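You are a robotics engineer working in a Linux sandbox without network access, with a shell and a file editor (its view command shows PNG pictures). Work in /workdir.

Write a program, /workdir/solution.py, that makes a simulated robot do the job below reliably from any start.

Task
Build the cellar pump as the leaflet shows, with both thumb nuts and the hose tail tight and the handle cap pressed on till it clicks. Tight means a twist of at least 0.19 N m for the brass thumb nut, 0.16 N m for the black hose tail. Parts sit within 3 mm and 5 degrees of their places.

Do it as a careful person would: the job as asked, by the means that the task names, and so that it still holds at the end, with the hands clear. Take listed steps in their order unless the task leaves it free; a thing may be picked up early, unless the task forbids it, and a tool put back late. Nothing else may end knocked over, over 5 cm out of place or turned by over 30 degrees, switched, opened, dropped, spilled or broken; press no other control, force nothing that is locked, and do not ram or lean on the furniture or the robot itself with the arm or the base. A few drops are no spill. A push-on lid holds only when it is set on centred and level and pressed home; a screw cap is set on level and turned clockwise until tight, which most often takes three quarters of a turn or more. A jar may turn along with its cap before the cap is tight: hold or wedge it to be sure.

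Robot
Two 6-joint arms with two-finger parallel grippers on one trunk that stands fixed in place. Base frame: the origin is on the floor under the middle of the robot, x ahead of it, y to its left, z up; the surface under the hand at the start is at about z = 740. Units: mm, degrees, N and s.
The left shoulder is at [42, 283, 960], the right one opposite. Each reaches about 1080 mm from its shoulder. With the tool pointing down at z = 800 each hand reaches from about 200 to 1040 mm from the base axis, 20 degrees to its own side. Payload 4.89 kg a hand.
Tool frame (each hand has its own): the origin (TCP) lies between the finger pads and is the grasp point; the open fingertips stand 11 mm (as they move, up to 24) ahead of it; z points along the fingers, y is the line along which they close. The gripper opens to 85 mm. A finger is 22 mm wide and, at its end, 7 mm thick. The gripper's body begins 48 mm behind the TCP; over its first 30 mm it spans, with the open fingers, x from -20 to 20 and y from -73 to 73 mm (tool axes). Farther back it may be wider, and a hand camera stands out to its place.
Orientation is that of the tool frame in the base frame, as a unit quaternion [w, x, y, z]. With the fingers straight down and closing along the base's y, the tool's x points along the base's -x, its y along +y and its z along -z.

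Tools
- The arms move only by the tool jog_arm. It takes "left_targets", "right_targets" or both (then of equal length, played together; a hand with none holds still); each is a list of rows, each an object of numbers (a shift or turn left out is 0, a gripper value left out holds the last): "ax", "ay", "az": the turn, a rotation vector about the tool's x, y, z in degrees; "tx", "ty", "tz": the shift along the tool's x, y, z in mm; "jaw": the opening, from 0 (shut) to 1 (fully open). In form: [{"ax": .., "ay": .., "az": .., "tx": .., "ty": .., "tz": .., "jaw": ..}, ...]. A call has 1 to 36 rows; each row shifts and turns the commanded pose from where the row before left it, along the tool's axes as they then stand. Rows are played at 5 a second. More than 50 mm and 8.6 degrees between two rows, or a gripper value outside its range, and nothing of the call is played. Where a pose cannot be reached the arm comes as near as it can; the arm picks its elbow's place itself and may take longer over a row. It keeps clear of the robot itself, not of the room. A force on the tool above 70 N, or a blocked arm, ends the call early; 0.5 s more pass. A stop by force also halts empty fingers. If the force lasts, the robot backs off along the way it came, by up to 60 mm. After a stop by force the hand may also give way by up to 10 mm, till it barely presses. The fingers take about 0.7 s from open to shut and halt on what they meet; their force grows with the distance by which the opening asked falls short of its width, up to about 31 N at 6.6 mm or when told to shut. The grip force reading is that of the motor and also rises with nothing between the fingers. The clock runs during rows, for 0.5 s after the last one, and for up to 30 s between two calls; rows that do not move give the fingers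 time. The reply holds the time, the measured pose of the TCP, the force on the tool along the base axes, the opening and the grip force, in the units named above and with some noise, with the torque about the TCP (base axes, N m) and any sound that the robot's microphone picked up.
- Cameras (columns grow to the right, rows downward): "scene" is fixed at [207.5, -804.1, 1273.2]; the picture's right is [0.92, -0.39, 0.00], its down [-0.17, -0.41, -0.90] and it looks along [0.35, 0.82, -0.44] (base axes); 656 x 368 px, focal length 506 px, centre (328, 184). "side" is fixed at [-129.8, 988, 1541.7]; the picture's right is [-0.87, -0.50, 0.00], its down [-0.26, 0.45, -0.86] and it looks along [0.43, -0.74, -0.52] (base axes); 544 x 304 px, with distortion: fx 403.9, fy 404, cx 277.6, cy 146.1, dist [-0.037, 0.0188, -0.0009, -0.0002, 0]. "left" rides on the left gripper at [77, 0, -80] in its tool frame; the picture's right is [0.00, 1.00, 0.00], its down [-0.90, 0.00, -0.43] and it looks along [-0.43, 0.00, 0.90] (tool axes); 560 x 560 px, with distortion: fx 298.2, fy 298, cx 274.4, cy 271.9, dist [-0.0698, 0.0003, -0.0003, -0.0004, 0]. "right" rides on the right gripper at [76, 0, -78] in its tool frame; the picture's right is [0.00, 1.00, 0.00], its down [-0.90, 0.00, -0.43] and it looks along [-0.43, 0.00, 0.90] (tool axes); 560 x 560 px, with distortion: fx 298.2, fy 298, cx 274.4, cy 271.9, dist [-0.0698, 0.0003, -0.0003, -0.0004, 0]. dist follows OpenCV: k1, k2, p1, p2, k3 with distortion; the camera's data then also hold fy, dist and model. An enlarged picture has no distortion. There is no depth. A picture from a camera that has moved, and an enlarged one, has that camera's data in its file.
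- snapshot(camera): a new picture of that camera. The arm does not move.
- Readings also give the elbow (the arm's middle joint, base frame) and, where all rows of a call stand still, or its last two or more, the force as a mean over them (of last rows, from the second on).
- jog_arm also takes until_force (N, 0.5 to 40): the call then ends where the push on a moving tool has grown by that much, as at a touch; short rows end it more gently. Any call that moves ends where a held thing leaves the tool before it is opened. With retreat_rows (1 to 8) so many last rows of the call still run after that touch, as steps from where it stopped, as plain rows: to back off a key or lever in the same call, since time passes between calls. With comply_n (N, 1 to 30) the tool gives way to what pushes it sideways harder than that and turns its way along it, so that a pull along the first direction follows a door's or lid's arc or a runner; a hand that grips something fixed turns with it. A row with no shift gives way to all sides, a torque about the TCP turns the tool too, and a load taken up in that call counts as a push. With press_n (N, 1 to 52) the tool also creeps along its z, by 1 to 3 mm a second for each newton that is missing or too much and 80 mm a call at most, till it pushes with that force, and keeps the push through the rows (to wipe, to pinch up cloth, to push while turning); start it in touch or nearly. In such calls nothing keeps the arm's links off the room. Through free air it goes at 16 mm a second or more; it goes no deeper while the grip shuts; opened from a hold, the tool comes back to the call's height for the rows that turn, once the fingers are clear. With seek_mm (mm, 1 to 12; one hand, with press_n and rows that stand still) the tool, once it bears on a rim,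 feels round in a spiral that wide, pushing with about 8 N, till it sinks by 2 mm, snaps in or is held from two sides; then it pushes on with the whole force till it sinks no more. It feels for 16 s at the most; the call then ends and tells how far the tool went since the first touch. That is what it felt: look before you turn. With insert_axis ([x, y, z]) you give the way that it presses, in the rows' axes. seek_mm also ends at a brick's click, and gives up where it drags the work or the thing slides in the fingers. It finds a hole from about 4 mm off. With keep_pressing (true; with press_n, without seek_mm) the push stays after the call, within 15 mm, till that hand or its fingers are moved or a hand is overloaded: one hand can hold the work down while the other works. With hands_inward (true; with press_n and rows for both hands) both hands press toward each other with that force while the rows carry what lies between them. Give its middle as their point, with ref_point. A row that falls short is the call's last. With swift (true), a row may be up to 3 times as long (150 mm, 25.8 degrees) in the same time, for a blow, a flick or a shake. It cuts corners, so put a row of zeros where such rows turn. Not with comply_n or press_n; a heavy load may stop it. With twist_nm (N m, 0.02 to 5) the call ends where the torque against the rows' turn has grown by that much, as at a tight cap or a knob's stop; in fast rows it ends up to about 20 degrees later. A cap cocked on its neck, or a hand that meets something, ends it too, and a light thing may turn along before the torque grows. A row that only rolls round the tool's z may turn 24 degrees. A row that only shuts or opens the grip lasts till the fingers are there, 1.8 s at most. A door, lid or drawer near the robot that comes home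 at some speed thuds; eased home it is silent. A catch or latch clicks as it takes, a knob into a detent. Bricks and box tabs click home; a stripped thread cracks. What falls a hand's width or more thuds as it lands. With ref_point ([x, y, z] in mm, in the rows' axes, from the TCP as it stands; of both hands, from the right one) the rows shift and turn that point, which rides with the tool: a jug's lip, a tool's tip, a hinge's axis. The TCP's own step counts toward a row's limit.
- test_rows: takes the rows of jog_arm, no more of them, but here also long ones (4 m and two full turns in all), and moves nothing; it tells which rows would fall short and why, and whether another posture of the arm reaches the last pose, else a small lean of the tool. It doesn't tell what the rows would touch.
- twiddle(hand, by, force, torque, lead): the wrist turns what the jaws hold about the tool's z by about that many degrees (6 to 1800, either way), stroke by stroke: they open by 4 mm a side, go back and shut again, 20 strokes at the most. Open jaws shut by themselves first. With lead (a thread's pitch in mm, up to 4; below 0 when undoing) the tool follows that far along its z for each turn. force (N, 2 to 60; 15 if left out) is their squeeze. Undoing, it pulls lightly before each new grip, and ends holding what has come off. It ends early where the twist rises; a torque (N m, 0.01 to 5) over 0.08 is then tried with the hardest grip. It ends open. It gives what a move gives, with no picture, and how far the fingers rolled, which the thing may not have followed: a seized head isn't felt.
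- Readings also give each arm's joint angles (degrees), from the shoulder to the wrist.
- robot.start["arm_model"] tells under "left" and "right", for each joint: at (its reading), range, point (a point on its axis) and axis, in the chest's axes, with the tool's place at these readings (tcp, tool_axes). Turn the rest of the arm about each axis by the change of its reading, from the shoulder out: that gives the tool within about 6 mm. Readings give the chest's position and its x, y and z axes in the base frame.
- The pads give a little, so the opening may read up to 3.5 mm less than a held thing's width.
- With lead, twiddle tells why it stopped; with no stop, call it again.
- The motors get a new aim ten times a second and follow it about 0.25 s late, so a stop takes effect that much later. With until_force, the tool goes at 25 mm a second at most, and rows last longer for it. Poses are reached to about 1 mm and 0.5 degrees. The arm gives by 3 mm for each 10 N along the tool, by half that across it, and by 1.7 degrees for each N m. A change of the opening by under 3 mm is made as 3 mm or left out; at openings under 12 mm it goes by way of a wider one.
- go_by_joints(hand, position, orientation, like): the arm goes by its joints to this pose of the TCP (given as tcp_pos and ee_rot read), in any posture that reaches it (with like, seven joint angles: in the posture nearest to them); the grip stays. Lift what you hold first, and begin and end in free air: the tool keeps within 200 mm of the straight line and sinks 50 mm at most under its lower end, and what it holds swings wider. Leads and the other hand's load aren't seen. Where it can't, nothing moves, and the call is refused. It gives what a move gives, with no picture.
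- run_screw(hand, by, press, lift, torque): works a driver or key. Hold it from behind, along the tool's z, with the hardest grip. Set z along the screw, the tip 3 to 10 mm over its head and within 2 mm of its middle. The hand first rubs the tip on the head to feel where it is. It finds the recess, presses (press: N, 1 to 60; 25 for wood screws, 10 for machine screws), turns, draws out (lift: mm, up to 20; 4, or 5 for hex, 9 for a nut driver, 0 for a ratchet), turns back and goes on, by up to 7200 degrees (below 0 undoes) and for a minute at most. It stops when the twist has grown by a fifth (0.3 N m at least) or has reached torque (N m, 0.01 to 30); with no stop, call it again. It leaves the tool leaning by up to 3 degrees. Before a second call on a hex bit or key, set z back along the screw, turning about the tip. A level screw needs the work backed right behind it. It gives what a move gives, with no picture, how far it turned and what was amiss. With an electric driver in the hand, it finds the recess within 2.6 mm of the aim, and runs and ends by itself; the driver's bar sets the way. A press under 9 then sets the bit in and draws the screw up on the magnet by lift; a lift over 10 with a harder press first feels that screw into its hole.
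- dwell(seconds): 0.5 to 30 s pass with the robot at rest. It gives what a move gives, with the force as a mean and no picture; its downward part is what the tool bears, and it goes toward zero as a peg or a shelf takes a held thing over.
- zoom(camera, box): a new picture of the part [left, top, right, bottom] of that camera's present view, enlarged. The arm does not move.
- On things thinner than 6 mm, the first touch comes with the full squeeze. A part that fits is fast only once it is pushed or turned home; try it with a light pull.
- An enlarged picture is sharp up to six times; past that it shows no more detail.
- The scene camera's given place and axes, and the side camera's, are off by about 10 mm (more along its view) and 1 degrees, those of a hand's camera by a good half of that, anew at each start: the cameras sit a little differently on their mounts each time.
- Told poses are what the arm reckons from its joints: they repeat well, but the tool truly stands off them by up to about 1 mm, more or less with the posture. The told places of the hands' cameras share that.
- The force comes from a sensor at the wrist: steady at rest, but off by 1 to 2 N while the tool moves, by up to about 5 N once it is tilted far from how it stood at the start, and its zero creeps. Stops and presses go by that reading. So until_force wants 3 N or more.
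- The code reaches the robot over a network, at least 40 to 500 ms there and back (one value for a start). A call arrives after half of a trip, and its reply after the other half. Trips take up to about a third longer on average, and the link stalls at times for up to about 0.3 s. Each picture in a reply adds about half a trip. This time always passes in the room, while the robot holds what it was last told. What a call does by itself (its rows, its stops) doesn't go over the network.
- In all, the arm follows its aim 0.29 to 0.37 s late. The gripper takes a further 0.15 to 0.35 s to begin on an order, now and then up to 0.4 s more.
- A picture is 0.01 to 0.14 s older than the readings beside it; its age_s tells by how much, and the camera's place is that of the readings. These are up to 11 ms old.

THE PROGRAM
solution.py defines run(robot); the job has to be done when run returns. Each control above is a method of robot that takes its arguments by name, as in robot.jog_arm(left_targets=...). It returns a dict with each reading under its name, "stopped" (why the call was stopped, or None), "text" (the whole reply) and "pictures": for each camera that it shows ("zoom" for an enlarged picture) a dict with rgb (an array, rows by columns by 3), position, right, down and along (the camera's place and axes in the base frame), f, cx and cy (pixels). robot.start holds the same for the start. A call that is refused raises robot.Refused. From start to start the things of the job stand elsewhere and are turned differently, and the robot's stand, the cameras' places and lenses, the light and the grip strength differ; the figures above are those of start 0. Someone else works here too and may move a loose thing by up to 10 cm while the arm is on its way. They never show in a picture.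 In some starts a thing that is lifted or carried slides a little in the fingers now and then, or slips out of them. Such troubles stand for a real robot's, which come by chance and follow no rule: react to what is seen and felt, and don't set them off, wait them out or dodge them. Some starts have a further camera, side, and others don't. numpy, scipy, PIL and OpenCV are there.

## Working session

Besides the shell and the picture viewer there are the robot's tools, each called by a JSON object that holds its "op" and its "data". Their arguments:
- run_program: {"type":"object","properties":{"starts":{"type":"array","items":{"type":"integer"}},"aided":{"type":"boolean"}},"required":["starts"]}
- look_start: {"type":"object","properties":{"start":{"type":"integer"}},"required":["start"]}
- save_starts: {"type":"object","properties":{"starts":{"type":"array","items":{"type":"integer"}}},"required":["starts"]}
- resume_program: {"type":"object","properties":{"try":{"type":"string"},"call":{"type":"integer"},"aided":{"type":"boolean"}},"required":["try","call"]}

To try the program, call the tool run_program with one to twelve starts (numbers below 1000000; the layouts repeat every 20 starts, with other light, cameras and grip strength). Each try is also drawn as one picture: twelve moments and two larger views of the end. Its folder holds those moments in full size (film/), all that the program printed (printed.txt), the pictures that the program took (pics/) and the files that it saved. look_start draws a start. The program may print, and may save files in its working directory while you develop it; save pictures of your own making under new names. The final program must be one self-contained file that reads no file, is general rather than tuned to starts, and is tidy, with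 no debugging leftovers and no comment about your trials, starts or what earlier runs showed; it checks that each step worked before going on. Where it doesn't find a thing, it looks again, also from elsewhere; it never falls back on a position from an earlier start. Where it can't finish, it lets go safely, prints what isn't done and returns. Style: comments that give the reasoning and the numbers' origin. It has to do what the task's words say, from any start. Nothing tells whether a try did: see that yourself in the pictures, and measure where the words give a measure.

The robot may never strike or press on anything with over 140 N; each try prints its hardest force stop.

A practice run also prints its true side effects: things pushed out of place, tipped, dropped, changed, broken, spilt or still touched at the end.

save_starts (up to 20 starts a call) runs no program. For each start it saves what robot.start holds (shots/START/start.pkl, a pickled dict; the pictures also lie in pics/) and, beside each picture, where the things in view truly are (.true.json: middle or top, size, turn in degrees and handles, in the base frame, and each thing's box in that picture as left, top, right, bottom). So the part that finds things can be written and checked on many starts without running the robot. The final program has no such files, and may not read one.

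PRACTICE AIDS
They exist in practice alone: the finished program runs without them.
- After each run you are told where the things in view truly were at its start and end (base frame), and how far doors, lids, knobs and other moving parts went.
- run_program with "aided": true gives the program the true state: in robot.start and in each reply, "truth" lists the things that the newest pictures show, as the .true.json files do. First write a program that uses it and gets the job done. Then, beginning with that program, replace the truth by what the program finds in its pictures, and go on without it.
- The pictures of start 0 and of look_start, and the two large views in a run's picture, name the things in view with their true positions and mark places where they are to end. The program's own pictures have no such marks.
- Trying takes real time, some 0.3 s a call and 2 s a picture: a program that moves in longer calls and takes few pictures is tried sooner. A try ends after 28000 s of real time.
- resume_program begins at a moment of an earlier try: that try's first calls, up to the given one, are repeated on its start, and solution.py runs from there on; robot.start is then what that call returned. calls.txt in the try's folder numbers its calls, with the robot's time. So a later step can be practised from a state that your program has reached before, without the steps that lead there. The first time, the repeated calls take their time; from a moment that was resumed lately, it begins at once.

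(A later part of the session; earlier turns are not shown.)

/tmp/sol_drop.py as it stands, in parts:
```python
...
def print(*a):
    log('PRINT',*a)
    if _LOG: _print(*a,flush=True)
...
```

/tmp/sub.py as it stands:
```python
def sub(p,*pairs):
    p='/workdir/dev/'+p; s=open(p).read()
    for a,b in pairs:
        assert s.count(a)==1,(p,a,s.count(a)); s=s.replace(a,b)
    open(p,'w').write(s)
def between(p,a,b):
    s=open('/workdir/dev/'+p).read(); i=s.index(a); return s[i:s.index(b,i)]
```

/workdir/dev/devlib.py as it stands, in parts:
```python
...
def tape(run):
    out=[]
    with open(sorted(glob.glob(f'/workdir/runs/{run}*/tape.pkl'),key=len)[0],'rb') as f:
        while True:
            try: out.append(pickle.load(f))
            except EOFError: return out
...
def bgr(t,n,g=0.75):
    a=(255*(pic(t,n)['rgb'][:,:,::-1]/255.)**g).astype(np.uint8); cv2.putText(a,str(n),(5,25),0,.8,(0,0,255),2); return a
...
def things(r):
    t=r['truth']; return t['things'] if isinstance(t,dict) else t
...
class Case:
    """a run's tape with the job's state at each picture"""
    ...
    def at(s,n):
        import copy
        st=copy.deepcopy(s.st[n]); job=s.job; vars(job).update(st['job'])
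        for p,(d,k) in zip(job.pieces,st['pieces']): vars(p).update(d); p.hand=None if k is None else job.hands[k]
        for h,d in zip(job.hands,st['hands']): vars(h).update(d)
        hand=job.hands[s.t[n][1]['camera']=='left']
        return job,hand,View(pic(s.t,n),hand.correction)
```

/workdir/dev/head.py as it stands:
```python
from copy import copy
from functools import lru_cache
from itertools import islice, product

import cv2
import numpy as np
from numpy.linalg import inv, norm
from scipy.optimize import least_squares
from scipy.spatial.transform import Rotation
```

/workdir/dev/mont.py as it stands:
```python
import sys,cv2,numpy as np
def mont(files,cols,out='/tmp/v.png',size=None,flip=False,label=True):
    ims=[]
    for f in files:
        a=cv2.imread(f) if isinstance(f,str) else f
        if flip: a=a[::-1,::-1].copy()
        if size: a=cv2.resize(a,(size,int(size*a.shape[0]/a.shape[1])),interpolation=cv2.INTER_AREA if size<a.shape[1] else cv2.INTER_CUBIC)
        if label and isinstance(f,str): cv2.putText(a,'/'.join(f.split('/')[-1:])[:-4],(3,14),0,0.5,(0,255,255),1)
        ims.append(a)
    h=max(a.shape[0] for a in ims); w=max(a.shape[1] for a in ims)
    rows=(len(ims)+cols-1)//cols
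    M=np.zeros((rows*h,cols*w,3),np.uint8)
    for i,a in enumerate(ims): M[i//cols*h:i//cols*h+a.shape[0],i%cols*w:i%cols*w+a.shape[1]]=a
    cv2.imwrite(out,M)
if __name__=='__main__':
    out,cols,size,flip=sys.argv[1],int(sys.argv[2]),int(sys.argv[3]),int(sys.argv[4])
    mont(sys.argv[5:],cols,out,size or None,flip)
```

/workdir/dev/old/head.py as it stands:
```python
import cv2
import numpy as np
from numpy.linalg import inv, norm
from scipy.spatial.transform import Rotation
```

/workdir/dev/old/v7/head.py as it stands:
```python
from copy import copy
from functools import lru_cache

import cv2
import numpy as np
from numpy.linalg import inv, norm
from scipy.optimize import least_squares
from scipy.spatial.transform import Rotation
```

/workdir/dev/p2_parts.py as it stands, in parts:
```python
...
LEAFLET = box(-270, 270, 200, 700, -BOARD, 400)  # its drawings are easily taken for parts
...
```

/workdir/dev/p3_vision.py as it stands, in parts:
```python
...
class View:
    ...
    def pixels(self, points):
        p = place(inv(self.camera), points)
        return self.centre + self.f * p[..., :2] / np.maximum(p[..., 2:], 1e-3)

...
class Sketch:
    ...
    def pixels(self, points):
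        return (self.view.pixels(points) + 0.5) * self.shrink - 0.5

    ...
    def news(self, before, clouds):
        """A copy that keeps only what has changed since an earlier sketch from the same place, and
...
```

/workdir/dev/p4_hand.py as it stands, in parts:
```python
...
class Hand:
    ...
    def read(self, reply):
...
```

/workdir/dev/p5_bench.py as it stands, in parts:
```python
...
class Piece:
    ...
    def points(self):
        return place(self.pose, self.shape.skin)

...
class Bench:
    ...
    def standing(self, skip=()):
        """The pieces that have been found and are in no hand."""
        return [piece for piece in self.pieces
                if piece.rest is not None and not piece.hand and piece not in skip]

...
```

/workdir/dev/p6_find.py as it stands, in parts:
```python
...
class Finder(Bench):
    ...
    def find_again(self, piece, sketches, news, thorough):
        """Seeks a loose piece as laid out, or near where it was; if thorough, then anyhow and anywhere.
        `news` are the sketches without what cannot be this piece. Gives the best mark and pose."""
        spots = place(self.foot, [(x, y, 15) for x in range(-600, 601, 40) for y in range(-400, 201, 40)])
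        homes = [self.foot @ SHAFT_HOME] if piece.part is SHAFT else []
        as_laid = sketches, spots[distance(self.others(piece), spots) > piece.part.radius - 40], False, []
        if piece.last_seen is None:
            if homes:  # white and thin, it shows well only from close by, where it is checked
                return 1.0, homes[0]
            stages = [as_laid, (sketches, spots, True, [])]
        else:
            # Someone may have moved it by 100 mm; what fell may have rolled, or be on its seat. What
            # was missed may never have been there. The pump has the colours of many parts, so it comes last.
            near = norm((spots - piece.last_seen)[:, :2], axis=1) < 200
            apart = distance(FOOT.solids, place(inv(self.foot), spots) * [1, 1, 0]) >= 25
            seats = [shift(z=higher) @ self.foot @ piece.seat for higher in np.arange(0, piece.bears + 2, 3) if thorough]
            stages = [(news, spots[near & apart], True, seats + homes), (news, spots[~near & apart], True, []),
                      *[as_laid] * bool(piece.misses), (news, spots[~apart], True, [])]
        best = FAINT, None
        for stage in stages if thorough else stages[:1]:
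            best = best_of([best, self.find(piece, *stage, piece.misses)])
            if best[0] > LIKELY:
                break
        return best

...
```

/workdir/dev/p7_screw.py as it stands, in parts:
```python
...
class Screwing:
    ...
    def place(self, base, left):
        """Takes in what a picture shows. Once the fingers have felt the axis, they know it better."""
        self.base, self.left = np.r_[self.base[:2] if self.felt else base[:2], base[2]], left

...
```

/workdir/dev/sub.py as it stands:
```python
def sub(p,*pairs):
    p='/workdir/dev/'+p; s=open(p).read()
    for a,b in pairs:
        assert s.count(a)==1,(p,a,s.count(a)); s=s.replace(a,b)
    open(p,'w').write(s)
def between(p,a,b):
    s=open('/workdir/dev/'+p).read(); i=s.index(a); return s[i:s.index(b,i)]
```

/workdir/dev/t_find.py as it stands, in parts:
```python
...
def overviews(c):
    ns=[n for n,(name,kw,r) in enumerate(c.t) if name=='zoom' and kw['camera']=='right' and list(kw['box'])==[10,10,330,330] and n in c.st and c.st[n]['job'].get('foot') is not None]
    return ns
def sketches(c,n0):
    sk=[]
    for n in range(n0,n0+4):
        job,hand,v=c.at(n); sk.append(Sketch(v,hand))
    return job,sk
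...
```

View /tmp/v.png

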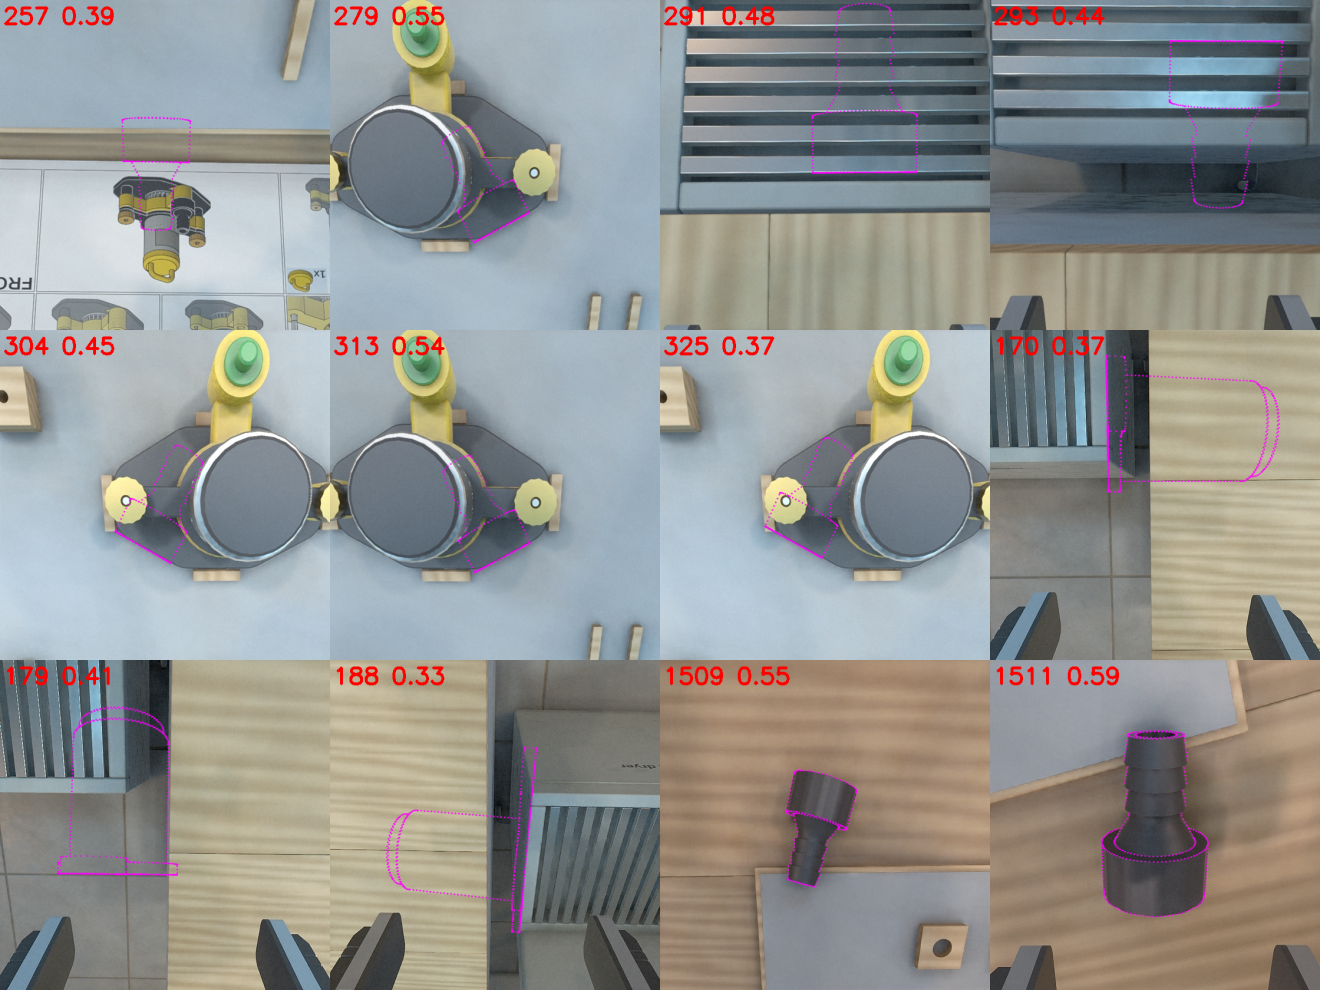

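```bash
cd /workdir; python3 - <<'EOF'
exec(open('/workdir/dev/sub.py').read())
sub('p6_find.py',("for x in range(-600, 601, 40) for y","for x in range(-520, 521, 40) for y"))
EOF
sed -n 1592,1706p runs/023_start39/log.txt | grep -vE "^#[0-9]* [0-9]*s +(survey)" | cut -c1-170 | awk '!/measure/ || (++n<8)'; echo; sed -n 484,560p runs/023_start30/log.txt | grep -vE "^#[0-9]* [0-9]*s +(survey|measure)" | cut -c1-200
```

```text
#1477 3196s #### checkpoint 6 cpu 87.88 real 10857
#1477 3196s   grip right [ 543.97 -194.57  782.74    0.01    0.02    0.17] merit 16.89
#1480 3203s     measure valve poppet [ 199.11 -165.27  -12.05] [-0.01  0.01] -0.04 [0.57]
#1480 3203s     measure valve poppet [ 199.09 -165.02  -12.42] [0.24 0.05] -0.01 [0.57]
#1480 3203s     measure valve poppet [ 199.11 -165.26  -12.04] [0.01 0.  ] -0.04 [0.57]
#1480 3203s     measure valve poppet [ 199.09 -165.03  -12.41] [0.24 0.05] -0.01 [0.57]
#1480 3203s     measure valve poppet [ 199.18 -166.06   16.92] [-179.37  -15.01] -176.59 [0.37]
#1480 3203s     measure valve poppet [ 198.37 -165.29   15.51] [ 75.64 159.29] -179.74 [0.41]
#1480 3203s     measure valve poppet [ 196.01 -147.83   -7.6 ] [66.67 13.39] -78.65 [0.11]
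#1480 3203s   find valve poppet 0.57 (array([ 199.11, -165.26,    2.45]), 0)
#1483 3210s   closed 10.0 20.9 [0.8 0.5 0.7] [ 545.3 -194.1  782.5]
#1485 3214s   held valve poppet 0.32 [-0.17  0.1   0.71] [ 0.25 -0.07  0.  ]
#1485 3214s PRINT With the valve poppet: the valve poppet is not seen in the fingers.
#1489 3221s   held valve poppet 0.47 [-0.29  0.14 -0.3 ] [-0.55 -0.19  0.  ]
#1489 3221s   off [ -0.09   5.39 -26.53] 0.62 grasp [-0.34  0.29 43.01] [-0.01  0.   -1.  ]
#1492 3227s   held valve poppet 0.45 [ 0.32  0.02 -0.14] [ 0.19 -0.22 -0.  ]
#1492 3227s   off [  0.33   0.09 -25.58] 0.4 grasp [-0.36 -0.03 43.15] [-0.    0.01 -1.  ]
#1494 3236s   lowered True [ 0.02  0.16 -0.52] [ 0.6 -0.1  1.2] [0.02 0.05 0.05]
#1497 3238s   sits valve poppet 0.66 [-0.05 -1.09 -0.45] [ 0.12 -0.51 -0.  ]
#1497 3238s #### checkpoint 9 cpu 103.63 real 10930

#270 757s   find valve poppet 0.46 (array([369.57, -42.63,  -1.52]), 90)
#270 757s   grip across [(np.float64(-6.9), 'right', array([ 567.55, -363.3 ,  769.08,    0.  ,   -0.  ,   84.95]), 21)] of 20
#272 764s   find valve poppet 0.61 (array([369.43, -42.79,  -2.71]), 90)
#275 773s   closed 20.4 35.1 [ 1.3 -1.   0.5] [ 567.1 -363.4  768.3]
#277 779s   held valve poppet 0.74 [ 0.46 -0.8   0.36] [-0.18 -0.18 -0.  ]
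#277 779s PRINT With the valve poppet: the valve poppet cannot be handed over.
#282 794s   find valve poppet 0.49 (array([239.13,  60.38,   9.88]), 91)
#282 794s   grip across [(np.float64(43.6), 'right', array([ 670.53, -250.25,  782.73,   -0.74,   -0.  ,  -89.99]), 11.8)] of 20
#284 804s   find valve poppet 0.62 (array([239.24,  60.59,   8.91]), 90)
#287 812s   closed 11.6 35.1 [ 1.5 -1.   0.7] [ 670.3 -250.7  782.3]
#289 816s   held valve poppet 0.74 [ 0.96 -0.54  0.07] [-0.13 -0.33  0.  ]
#289 816s   hand over [489.9    5.1  951.9   44.9   -0.03 -90.09] [490.42  51.44 968.25 -44.7   -0.06  -0.25] 17.0
#295 827s   closed 9.6 34.6 [-1.5  0.6  0.2] [490.2  50.  968.6]
```

```bash
cd /workdir
cd dev; wc -l mock.py; sed -n 1,200p mock.py | cut -c1-220
```

```text
126 mock.py
"""dev only: runs the program on a kinematic stand-in with perfect vision; checks planning, clearances and time. mock.py layouts [v] [drop=NAME] [move=NAME]"""
exec(open('/workdir/dev/devlib.py').read())
import json
V='v' in sys.argv[2:]
OPT=dict(a.split('=') for a in sys.argv[2:] if '=' in a)
def log(*a):
    if V and not str(a[0]).strip().startswith(('measure','survey','calib')): print(f'{R.t:.0f}',*[round(float(x),2) if isinstance(x,(float,np.floating)) else x for x in a])
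class Robot:
    class Refused(Exception): pass
    def __init__(s,k):
        s.rng=np.random.default_rng(k+int(OPT.get('seed',0))*100); s.start=load(f'/workdir/shots/{k}/start.pkl'); s.t=0; s.calls=0; s.warn={}
        th=[]
        for f in glob.glob(f'/workdir/shots/{k}/pics/*.true.json'):
            x=json.load(open(f)); x=x['things'] if isinstance(x,dict) else x
            th+=[t for t in x if not any(t['name']==u['name'] and t['centre']==u['centre'] for u in th)]
        f=[t for t in th if t['name']=='pump foot'][0]
        s.w=Finder(s); s.w.foot=shift(*f['centre'][:2],752)@turn(z=f['yaw'])
        for p in s.w.pieces:
            t=[t for t in th if t['name']==NAMES[p.name]][0]; th.remove(t); c=np.array(t['centre'])
            loc=place(inv(s.w.foot),c); out=s.w.foot[:3,:3]@unit((loc-np.clip(loc,[-310,-80,-99],[310,160,99]))+1e-6)
            if t['tilt']>50:
                for _ in range(50):
                    T=shift(*c)@turn(z=-95 if p.part is POPPET else s.rng.uniform(0,360))@turn(y=t['tilt'])@shift(*-p.part.middle)
                    if s.w.room(place(T,p.part.skin))>-1.5: break
            else: T=shift(*c)@turn(*t['tilt']*unit(np.cross(UP,out)))@turn(z=t['yaw'])@shift(0,23.5*(p.part is CASING),-t['size'][2]/2)
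            p.rest=T
        s.h={h.side:h for h in s.w.hands}; s.events=dict(OPT); s.carried=0
    def note(s,what,v):
        if v<s.warn.get(what,(99,))[0]: s.warn[what]=(round(float(v),1),round(s.t))
    def reply(s,stopped=None,text=''):
        r={'stopped':stopped,'text':text,'heard':text[7:],'t':s.t,'pictures':{}}
        for n,h in s.h.items():
            q=Rotation.from_matrix(h.tool[:3,:3]).as_quat()
            r.update({f'{n}_tcp_pos':h.tool[:3,3].copy(),f'{n}_ee_rot':[q[3],*q[:3]],f'{n}_joint angles':h.joints,f'{n}_ft_force':[0,0,0],f'{n}_ft_torque':[0,0,0.3*bool(s.w.held(h) and s.w.held(h).twist and s.on_axis(s.w
        return r
    def on_axis(s,p): 
        for q in s.w.pieces:
            d=(p.pose-s.w.foot@q.seat)[:3,3]
            if q.part is p.part and norm(d[:2])<2: return d[2]
    def jaw(s,h,g):
        p=s.w.held(h)
        if p and g>h.gap+1:
            p.rest=p.pose; p.hand=None; z=s.on_axis(p)
            if z is not None and not p.twist and p.part is not CAP and z<12: p.rest=shift(z=-z)@p.rest
            p=None
        if g<h.gap and not p:
            best=(g,None)
            for q in s.w.pieces:
                pts=place(inv(h.tool),q.points()); tip=tip_depth(30)
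                pts=pts[(abs(pts[:,0])<11)&(pts[:,2]<tip)&(pts[:,2]>tip-38)&(abs(pts[:,1])<h.gap/2)]
                if len(pts) and np.ptp(pts[:,1])>best[0]: best=(np.ptp(pts[:,1]),q)
            w,q=best
            if q: q.grasp=inv(h.tool)@q.pose; q.hand=h; g=g if q.part is SEAL else w
        elif p: g=h.gap
        h.gap=g
    def fall(s,p,at):
        for _ in range(200):
            spot=at+np.r_[s.rng.normal(0,40,2),0]
            poses=[T for T in s.w.resting(p.part,spot,True) if {'1':abs(T[2,2])<0.4,'2':T[2,2]<-0.99,'3':0.3<T[2,2]<0.4,'4':-0.4<T[2,2]<-0.2}[OPT['lie']]] if OPT.get('lie') else s.w.resting(p.part,spot,False)[:1]
            T=poses[s.rng.integers(len(poses))]; p.hand=None; p.rest=None
            if s.w.room(place(T,p.part.skin))>-1.5: break
        p.rest=T
    def jog_arm(s,left_targets=(),right_targets=(),swift=False,until_force=None,twist_nm=None,press_n=None,seek_mm=None):
        s.calls+=1; s.t+=0.65; n=max(len(left_targets),len(right_targets)); assert 1<=n<=36,n
        for i in range(n):
            s.t+=0.2
            for side,rows in (('left',left_targets),('right',right_targets)):
                if not rows: continue
                h=s.h[side]; row=rows[i]; st=np.array([row.get(k,0.) for k in ROW_KEYS]); m=3 if swift else 1
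                if norm(st[:3])>50*m or norm(st[3:])>(24 if norm(st[:5])<1e-6 and not swift else 8.6*m)+1e-6: raise s.Refused(f'row too long {st}')
                if until_force: s.t+=max(0,norm(st[:3])/25-0.2)
                if list(row)==['jaw']: s.t+=0.6
                T=h.tool@shift(*st[:3])@turn(*st[3:]); q=h.solve(T,h.joints); assert q is not None
                h.joints=q; p=s.w.held(h); z0=p and s.on_axis(p); old=h.tool; h.tool=T
                if p and p.twist and z0 is not None and z0<p.bears+.01 and abs(st[5])>1:
                    z=max(0,z0-st[5]*p.pitch/360); P=old@p.grasp; p.grasp=inv(T)@shift(z=z-z0)@P
                    if z==0: s.bound=p
                    if z==0 and twist_nm: return s.reply('the torque grew')
                elif p and until_force and s.on_axis(p) is not None and s.on_axis(p)<p.bears:
                    h.tool=shift(z=p.bears-s.on_axis(p))@T; return s.reply('force')
                elif p and until_force and s.w.room(p.points())<-0.5 and s.on_axis(p) is None: return s.reply('force')
                if press_n and p and p.part is CAP and press_n>20: h.tool=shift(z=-s.on_axis(p))@T; return s.reply(None,'heard: snap')
                if until_force and h.gap==0 and T[2,3]<752+ON_BUSH: h.tool=shift(z=752+ON_BUSH-T[2,3])@T; return s.reply('force')
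                if 'jaw' in row: assert 0<=row['jaw']<=1; s.jaw(h,85*row['jaw'])
                p=s.w.held(h)
                if p and p.name.endswith(s.events.get('drop','-')) and norm(st[:2])>20:
                    del s.events['drop']; s.fall(p,p.pose[:3,3]); h.gap=0 if p.part is not SEAL else h.gap; return s.reply('left the tool')
                if norm(st)>0 and h.gap>0 or p:
                    g=place(h.tool,gripper_skin(round(h.gap))[::2]); near=[q for q in s.w.pieces if norm(place(q.pose,q.part.middle)-h.tool[:3,3])<70 and abs(place(inv(h.tool),place(q.pose,q.part.middle))[1])<8]
                    s.note('grip'+('F' if norm(st[:3])>12 else ''),s.w.room(g,near))
                    if p and norm(st[:2])>8 and p.points()[:,2].min()>790: s.note('load',s.w.room(p.points()))
                    o=s.w.other(h); s.note('hands',distance(fingers(round(o.gap))+WRIST,place(inv(o.tool),g)).min())
                    s.note('bones/10',norm(h.bones(h.joints)[:20,None]-o.bones(o.joints)[:20],axis=2).min()/10)
        return s.reply()
    def zoom(s,camera,box):
        s.t+=0.4; h=s.h[camera]; C=h.tool@h.mount; assert 0<=box[0]<box[2]<=560 and 0<=box[1]<box[3]<=560,box
        return {'pictures':{'zoom':dict(rgb=np.zeros((56,56,3),np.uint8),position=C[:3,3],right=C[:3,0],down=C[:3,1],along=C[:3,2],f=20,cx=28,cy=28)}}
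def truths(solids):
    out=[p.pose for p in R.w.pieces if p.part.solids is solids or (p.part is SEAL and solids is SQUEEZED_SEAL.solids)]
    return out or [R.w.foot]
def fit(solids,T,views,reach,trust,screens=(),axes=None):
    R.t+=0.12; P=min(truths(solids),key=lambda P:norm((P-T)[:3,3]))
    ok=norm((P-T)[:3,3])<15 and angle(P[:3,2],T[:3,2])<30
    return (shift(*R.rng.normal(0,.1,3))@P if ok else T),[0.7 if ok else 0.1]*len(views)
def search(part,sketches,spots,poses,free=None):
    spots=np.array(spots)
    if len(spots): poses(spots[0])
    taken=[p.rest for p in JOB.standing()]
    return [P for P in truths(part.solids) if len(spots) and norm((spots-place(P,part.middle))[:,:2],axis=1).min()<35 and (len(sketches)==1 or all(norm((P-Q)[:3,3])>3 for Q in taken))]
class Sketch:
    def __init__(s,view,hand): s.view=view
    def slide(s,part,T,reach): return 1,T
    def news(s,*a): return s
    def coloured(s,*a): return np.array([1.])
    def area(s,c,p,r): return 70*(norm(p-place(R.w.foot,ARROW))<10)
_J=Job
class Job(_J):
    def __init__(s,r):
        global JOB; JOB=s; _J.__init__(s,r); s.times=[]
    def step(s,p):
        if p.name.endswith(R.events.get('move','-')) and p.rest is not None:
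            del R.events['move']; q=R.w.pieces[s.pieces.index(p)]; R.fall(q,q.rest[:3,3]+[float(OPT.get('dx',30)),30,0])
        t=R.t; _J.step(s,p); s.times.append(round(R.t-t))
for k in map(int,sys.argv[1].split(',')):
    R=Robot(k); t0=time.process_time(); print('== layout',k); run(R)
    print('   t',round(R.t),JOB.times,'calls',R.calls,'cpu',round(time.process_time()-t0),R.warn,[float(round(R.on_axis(p),1)) if R.on_axis(p) is not None else None for p in R.w.pieces],flush=True)
```

```bash
cd /workdir/dev; (python3 mock.py 0,5,14 > /tmp/m1.txt 2>&1 & python3 mock.py 9,17 move=tail > /tmp/m2.txt 2>&1; wait); cat /tmp/m1.txt /tmp/m2.txt | cut -c1-330; cd ..; python3 dev/build.py
```

```text
== layout 0
The pump is built.
   t 683 [34, 28, 28, 27, 26, 25, 125, 132, 25, 23, 117, 28] calls 178 cpu 25 {'grip': (1.9, 194), 'bones/10': (30.6, 152), 'gripF': (14.2, 97), 'load': (23.4, 570), 'hands': (10.2, 558)} [0.0, 0.0, 0.0, 0.0, 0.0, 0.0, 0.0, 0.0, 0.0, 0.0, 0.0]
== layout 5
The pump is built.
   t 686 [35, 27, 28, 27, 23, 25, 124, 134, 30, 23, 117, 26] calls 179 cpu 24 {'grip': (1.9, 192), 'bones/10': (30.2, 153), 'gripF': (13.4, 98), 'load': (23.4, 576), 'hands': (11.6, 563)} [0.0, 0.0, 0.0, 0.0, 0.0, 0.0, 0.0, 0.0, 0.0, 0.0, 0.0]
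== layout 14
The pump is built.
   t 684 [34, 27, 28, 27, 26, 25, 128, 133, 26, 23, 116, 25] calls 181 cpu 25 {'grip': (2.0, 194), 'bones/10': (30.2, 152), 'gripF': (15.4, 229), 'load': (23.5, 574), 'hands': (10.7, 562)} [0.0, 0.0, 0.0, 0.0, 0.0, 0.0, 0.0, 0.0, 0.0, 0.0, 0.0]
== layout 9
With the hose tail: the hose tail is not where it was.
The pump is built.
   t 672 [34, 27, 28, 26, 26, 25, 123, 131, 30, 23, 109, 23] calls 173 cpu 26 {'grip': (2.0, 193), 'bones/10': (30.6, 152), 'gripF': (14.8, 244), 'load': (20.7, 564), 'hands': (72.7, 151)} [0.0, 0.0, 0.0, 0.0, 0.0, 0.0, -0.0, 0.0, 0.0, 0.0, 0.0]
== layout 17
With the hose tail: the hose tail is not where it was.
The pump is built.
   t 673 [34, 27, 28, 27, 26, 25, 127, 132, 25, 23, 107, 24] calls 173 cpu 25 {'grip': (1.9, 194), 'bones/10': (30.4, 152), 'gripF': (13.3, 97), 'load': (20.3, 564), 'hands': (72.5, 152)} [0.0, 0.0, 0.0, 0.0, 0.0, 0.0, -0.0, 0.0, 0.0, 0.0, 0.0]
2083 lines
```

{"op": "run_program", "data": {"starts": [54,55,57,58], "aided": true}}

```text
start 54: the program ran to its end; ended at 830 s after 317 calls; force stops 0; side effects: none; picture: runs/026_start54/film.png
truly, at the start (base frame, mm): slotted strainer ring middle [509.0, 279.0, 762.0], turned -77.0 degrees; yellow pump casing middle [597.0, 419.0, 774.0], turned -23.0 degrees; white ceramic shaft middle [495.0, -45.0, 785.0], turned -90.0 degrees; red impeller middle [570.0, -78.0, 773.0], turned -24.0 degrees; blue sealing ring middle [693.0, 255.0, 765.0], turned -90.0 degrees; pump motor middle [700.0, -220.0, 796.0], turned 84.0 degrees; green valve poppet middle [450.0, -82.0, 766.0], turned -90.0 degrees; brass thumb nut middle [650.0, 177.0, 760.0], turned -171.0 degrees; brass thumb nut middle [650.0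, 24.0, 760.0], turned -109.0 degrees; black hose tail middle [439.0, -127.0, 764.0], turned 102.0 degrees; yellow handle cap middle [693.0, -78.0, 774.0], turned -88.0 degrees; pump foot middle [560.0, 105.0, 791.0], turned -90.0 degrees; pump work board middle [600.0, 105.0, 759.0], turned -90.0 degrees; pump leaflet middle [872.0, 105.0, 873.0], turned -90.0 degrees
truly, at the end (base frame, mm): slotted strainer ring middle [559.0, 105.0, 772.0], turned -108.0 degrees; yellow pump casing middle [536.0, 106.0, 804.0], turned -91.0 degrees; red impeller middle [560.0, 105.0, 807.0], turned -25.0 degrees; blue sealing ring middle [559.0, 106.0, 805.0], turned 180.0 degrees; pump motor middle [560.0, 105.0, 853.0], turned 89.0 degrees; green valve poppet middle [492.0, 106.0, 828.0], turned -90.0 degrees; brass thumb nut middle [560.0, 171.0, 823.0], turned -40.0 degrees; brass thumb nut middle [559.0, 39.0, 823.0], turned -131.0 degrees; black hose tail middle [492.0, 106.0, 842.0], turned -103.0 degrees; yellow handle cap middle [560.0, 105.0, 911.0], turned 90.0 degrees
The pump is built.
sim 830 cpu 118 calls 317

start 55: the program ran to its end; ended at 792 s after 299 calls; force stops 0; side effects: none; picture: runs/026_start55/film.png
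truly, at the start (base frame, mm): slotted strainer ring middle [644.0, 153.0, 762.0], turned 162.0 degrees; yellow pump casing middle [755.0, 276.0, 774.0], turned 171.0 degrees; white ceramic shaft middle [595.0, -195.0, 785.0], turned -90.0 degrees; red impeller middle [686.0, -232.0, 773.0], turned 101.0 degrees; blue sealing ring middle [793.0, 105.0, 765.0], turned -90.0 degrees; pump motor middle [829.0, -373.0, 796.0], turned -48.0 degrees; green valve poppet middle [510.0, -296.0, 754.0], turned 23.0 degrees; brass thumb nut middle [813.0, -88.0, 760.0], turned 164.0 degrees; brass thumb nut middle [838.0, -230.0, 760.0], turned 159.0 degrees; black hose tail middle [554.0, -368.0, 769.0], turned -26.0 degrees; yellow handle cap middle [795.0, -160.0, 774.0], turned -90.0 degrees; pump foot middle [660.0, -45.0, 791.0], turned -90.0 degrees; pump work board middle [700.0, -45.0, 759.0], turned -90.0 degrees
truly, at the end (base frame, mm): slotted strainer ring middle [659.0, -45.0, 772.0], turned -168.0 degrees; yellow pump casing middle [636.0, -45.0, 804.0], turned -90.0 degrees; white ceramic shaft middle [660.0, -45.0, 799.0], turned -90.0 degrees; red impeller middle [660.0, -44.0, 807.0], turned 101.0 degrees; blue sealing ring middle [659.0, -45.0, 805.0], turned 180.0 degrees; pump motor middle [660.0, -44.0, 853.0], turned -90.0 degrees; green valve poppet middle [593.0, -44.0, 828.0], turned 23.0 degrees; brass thumb nut middle [660.0, 21.0, 823.0], turned -167.0 degrees; brass thumb nut middle [659.0, -111.0, 823.0], turned -177.0 degrees; black hose tail middle [592.0, -45.0, 842.0], turned -18.0 degrees; yellow handle cap middle [660.0, -45.0, 911.0], turned -91.0 degrees
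The pump is built.
sim 792 cpu 109 calls 299

start 57: the program ran to its end; ended at 1057 s after 346 calls; force stops 0; side effects: none; picture: runs/026_start57/film.png
truly, at the start (base frame, mm): slotted strainer ring middle [574.0, 157.0, 762.0], turned -55.0 degrees; yellow pump casing middle [699.0, 284.0, 774.0], turned 7.0 degrees; white ceramic shaft middle [595.0, -195.0, 785.0], turned -90.0 degrees; red impeller middle [715.0, -209.0, 773.0], turned 44.0 degrees; blue sealing ring middle [793.0, 105.0, 765.0], turned -90.0 degrees; pump motor middle [681.0, -380.0, 796.0], turned 26.0 degrees; green valve poppet middle [645.0, -279.0, 766.0], turned 109.0 degrees; brass thumb nut middle [806.0, 166.0, 760.0], turned -130.0 degrees; brass thumb nut middle [771.0, 13.0, 760.0], turned -19.0 degrees; black hose tail middle [528.0, -251.0, 764.0], turned 146.0 degrees; yellow handle cap middle [832.0, -78.0, 774.0], turned 3.0 degrees; pump foot middle [660.0, -45.0, 791.0], turned -90.0 degrees; pump work board middle [700.0, -45.0, 759.0], turned -90.0 degrees
truly, at the end (base frame, mm): slotted strainer ring middle [659.0, -45.0, 772.0], turned -25.0 degrees; yellow pump casing middle [636.0, -45.0, 804.0], turned -90.0 degrees; white ceramic shaft middle [659.0, -45.0, 799.0], turned -90.0 degrees; red impeller middle [660.0, -45.0, 807.0], turned 44.0 degrees; blue sealing ring middle [660.0, -45.0, 805.0], turned -180.0 degrees; pump motor middle [660.0, -45.0, 853.0], turned 90.0 degrees; green valve poppet middle [591.0, -45.0, 828.0], turned 97.0 degrees; brass thumb nut middle [659.0, 21.0, 824.0], turned 40.0 degrees; brass thumb nut middle [660.0, -111.0, 823.0], turned -88.0 degrees; black hose tail middle [591.0, -45.0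, 842.0], turned -150.0 degrees; yellow handle cap middle [660.0, -46.0, 911.0], turned 90.0 degrees
With the hose tail: the hose tail is not where it was.
With the hose tail: the hose tail is not where it was.
With the hose tail: the hose tail is not where it was.
With the hose tail: the hose tail is not where it was.
With the hose tail: the hose tail is not where it was.
With the hose tail: the right arm cannot reach a pose.
With the hose tail: the hose tail is not where it was.
The pump is built.
sim 1057 cpu 389 calls 346

start 58: the program ran to its end; ended at 889 s after 335 calls; force stops 0; side effects: none; picture: runs/026_start58/film.png
truly, at the start (base frame, mm): slotted strainer ring middle [548.0, 321.0, 762.0], turned -67.0 degrees; yellow pump casing middle [661.0, 445.0, 774.0], turned 172.0 degrees; white ceramic shaft middle [595.0, -45.0, 785.0], turned -90.0 degrees; red impeller middle [680.0, -55.0, 773.0], turned -90.0 degrees; blue sealing ring middle [793.0, 255.0, 765.0], turned -90.0 degrees; pump motor middle [781.0, -238.0, 796.0], turned 14.0 degrees; green valve poppet middle [556.0, -110.0, 766.0], turned 18.0 degrees; brass thumb nut middle [756.0, 77.0, 760.0], turned 131.0 degrees; brass thumb nut middle [845.0, 314.0, 760.0], turned -82.0 degrees; black hose tail middle [556.0, -212.0, 769.0], turned 84.0 degrees; yellow handle cap middle [782.0, -115.0, 774.0], turned 124.0 degrees; pump foot middle [660.0, 105.0, 791.0], turned -90.0 degrees; pump work board middle [700.0, 105.0, 759.0], turned -90.0 degrees
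truly, at the end (base frame, mm): slotted strainer ring middle [659.0, 105.0, 772.0], turned -38.0 degrees; yellow pump casing middle [636.0, 105.0, 804.0], turned -90.0 degrees; white ceramic shaft middle [659.0, 105.0, 799.0], turned -90.0 degrees; red impeller middle [659.0, 105.0, 807.0], turned -90.0 degrees; blue sealing ring middle [659.0, 105.0, 805.0], turned -180.0 degrees; pump motor middle [660.0, 105.0, 853.0], turned 89.0 degrees; green valve poppet middle [592.0, 106.0, 828.0], turned 11.0 degrees; brass thumb nut middle [660.0, 171.0, 823.0], turned -138.0 degrees; brass thumb nut middle [659.0, 39.0, 823.0], turned -92.0 degrees; black hose tail middle [592.0, 105.0, 842.0], turned -101.0 degrees; yellow handle cap middle [660.0, 104.0, 911.0], turned 88.0 degrees
With the thumb nut: an arm was stopped: stopped in row 8 (left hand): the held thing left the tool; the commanded pose is now the measured one.
The pump is built.
sim 889 cpu 118 calls 335
```

```bash
cd /workdir; grep -nE "PRINT|find (hose)|checkpoint|grip " runs/026_start57/log.txt | cut -c1-190 | awk '/checkpoint 9/{p=1} p || /find hose/' | head -70; python3 - <<'EOF'
exec(open('/workdir/dev/devlib.py').read())
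t=tape('026_start57'); last=None
for n,(name,kw,r) in enumerate(t):
    if 'truth' in r:
        for x in things(r):
            if x['name']=='black hose tail' and (last is None or norm(np.array(x['centre'])-last)>3): last=np.array(x['centre']); print(n,x['centre'],x['tilt'],x['yaw'])
EOF
```

```text
71:#44 71s   find hose tail 0.62 (array([ 206.21, -131.82,    8.79]), 122)
440:#222 572s #### checkpoint 9 cpu 90.99 real 1118
441:#222 572s   grip across [(np.float64(42.6), 'right', array([ 540.07, -259.18,  783.9 ,   -4.45,   -6.2 ,  -35.66]), 38.5)] of 20
444:#224 579s   find hose tail 0.01 (array([ 207.61, -130.11,    8.79]), 122)
445:#224 579s PRINT With the hose tail: the hose tail is not where it was.
476:#230 584s   find hose tail 0.11 (array([80.28, 17.57, 19.75]), 85)
489:#230 584s   find hose tail 0.13 (array([-79.74,  16.81,  30.09]), 62)
514:#230 584s   find hose tail 0.31 (array([ 44.63, -37.32,  19.38]), 98)
563:#230 584s   find hose tail 0.43 (array([-41.97,   1.11,  78.01]), 105)
606:#233 619s   find hose tail 0.53 (array([-31.45,  -6.72,  77.79]), 97)
607:#233 619s   grip across [(np.float64(25.1), 'left', array([629.28,  -5.29, 849.64,   4.03, -22.1 , -31.96]), 38.5)] of 10
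630:#235 633s   find hose tail 0.21 (array([-47.2 , -27.5 ,  79.07]), 89)
631:#235 633s PRINT With the hose tail: the hose tail is not where it was.
670:#241 642s   find hose tail 0.2 (array([-43.49, -52.23,  18.29]), 107)
687:#241 642s   find hose tail 0.27 (array([ 228.77, -217.32,    7.71]), 109)
712:#241 642s   find hose tail 0.23 (array([-73.43,  13.96,  19.6 ]), 90)
761:#241 642s   find hose tail 0.44 (array([42.47,  2.64, 78.57]), 105)
812:#244 677s   find hose tail 0.38 (array([48.81, -2.13, 78.88]), 96)
813:#244 677s   grip across [(np.float64(31.0), 'right', array([ 682.28, -101.35,  850.47,   -3.61,   22.65,  -32.27]), 38.5)] of 18
842:#246 692s   find hose tail 0.22 (array([59.37,  5.57, 18.21]), 98)
843:#246 692s PRINT With the hose tail: the hose tail is not where it was.
878:#252 702s   find hose tail 0.14 (array([-78.38,  16.92,  20.95]), 84)
903:#252 702s   find hose tail 0.21 (array([-148.58,  131.18,   29.64]), 51)
928:#252 702s   find hose tail 0.31 (array([-73.67,  -0.94,  22.78]), 78)
977:#252 702s   find hose tail 0.33 (array([42.31,  2.47, 78.41]), 105)
1004:#255 738s   find hose tail 0.53 (array([31.7 ,  5.58, 81.71]), 97)
1005:#255 738s   grip across [(np.float64(21.7), 'right', array([689.96, -83.99, 853.5 ,  -3.99,  22.23, 148.16]), 38.5)] of 3
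1028:#257 749s   find hose tail 0.27 (array([47.29, 21.94, 49.6 ]), 90)
1029:#257 749s PRINT With the hose tail: the hose tail is not where it was.
1064:#263 759s   find hose tail 0.22 (array([-41.88, -52.62,  16.76]), 105)
1089:#263 759s   find hose tail 0.26 (array([ 228.42, -217.1 ,    7.55]), 109)
1114:#263 759s   find hose tail 0.21 (array([ 65.32, -21.85,  18.84]), 82)
1163:#263 759s   find hose tail 0.3 (array([ 68.91, -19.6 ,  78.98]), 90)
1206:#266 794s   find hose tail 0.47 (array([46.99, -5.58, 78.97]), 91)
1207:#266 794s   grip across [(np.float64(29.7), 'right', array([ 628.86, -100.72,  848.25,   -0.95,  -27.13, -147.45]), 38.5)] of 20
1242:#268 810s   find hose tail 0.26 (array([ 52.88, -11.32,  34.96]), 27)
1243:#268 810s PRINT With the hose tail: the hose tail is not where it was.
1244:#268 810s PRINT With the hose tail: the right arm cannot reach a pose.
1283:#273 819s   find hose tail 0.14 (array([-80.13,  17.12,  30.09]), 62)
1314:#273 819s   find hose tail 0.27 (array([ 228.44, -216.48,    7.6 ]), 109)
1339:#273 819s   find hose tail 0.21 (array([ 41.46, -50.22,  18.01]), 108)
1388:#273 819s   find hose tail 0.3 (array([-42.21,   1.57,  78.45]), 105)
1435:#276 855s   find hose tail 0.22 (array([-39.65,  17.44,  62.79]), 21)
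1436:#276 855s PRINT With the hose tail: the hose tail is not where it was.
1471:#282 868s   find hose tail 0.13 (array([77.53, 17.67, 20.71]), 85)
1482:#282 868s   find hose tail 0.27 (array([ 228.34, -216.28,    7.53]), 109)
1507:#282 868s   find hose tail 0.25 (array([-74.54,  13.81,  19.6 ]), 90)
1556:#282 868s   find hose tail 0.25 (array([-67.91, -21.25,  78.85]), 89)
1563:#285 903s   find hose tail 0.6 (array([ 222.3 , -241.55,    4.84]), 104)
1564:#285 903s   grip across [(np.float64(43.4), 'right', array([ 408.03, -278.62,  774.06,  -10.47,    8.72, -129.8 ]), 38.5)] of 20
1569:#287 912s   find hose tail 0.57 (array([ 222.22, -242.07,    4.1 ]), 104)
1626:#331 1024s #### checkpoint 10 cpu 386.43 real 1955
1627:#331 1024s   grip right [831.48 -77.79 795.13  -0.06  -0.02   2.25] merit 14.92
1653:#345 1053s #### checkpoint 11 cpu 390.16 real 2009
1654:#346 1057s PRINT The pump is built.
1655:#346 1057s PRINT sim 1057 cpu 389 calls 346
0 [528.0, -251.0, 764.0] 122 146.0
83 [417.0, -266.0, 757.0] 104 136.0
291 [541.0, -23.0, 956.0] 45 -169.0
300 [540.0, 19.0, 999.0] 45 -169.0
303 [592.0, -45.0, 888.0] 0 -161.0
305 [591.0, -44.0, 878.0] 0 -161.0
307 [591.0, -45.0, 848.0] 0 -161.0
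318 [591.0, -45.0, 844.0] 0 -127.0
```

```bash
cd /workdir; cat > /tmp/t5.py <<'EOF'
import sys; sys.argv=['x']
__name__='lib'
exec(open('/workdir/dev/t_find.py').read())
c=Case('026_start57'); print(overviews(c))
job,first=sketches(c,41); job,_,_=c.at(47); laid={p:p.points() for p in job.standing()}
job,sk=sketches(c,227); tail=job.steps[10]
ims=[]
for s,b in zip(sk[:2],first[:2]):
    f=s.news(b,[laid[tail]]); ims.append(bgr(c.t,227+len(ims)//2)); ims.append((f.smooth[...,::-1]*255*(0.35+0.65*f.open[...,None])).astype(np.uint8))
mont(ims,2,size=560)
true=np.array([417,-266,757.]); print([s.view.pixels(true) for s in sk], place(inv(job.foot),true))
EOF
python3 /tmp/t5.py
```

```text
[41, 227, 238, 249, 260, 270, 279]
[array([496.94, -10.44]), array([97.26, -2.31]), array([-155.28,  -18.93]), array([-543.55,  -10.69])] [ 221.9  -242.77    4.9 ]
```

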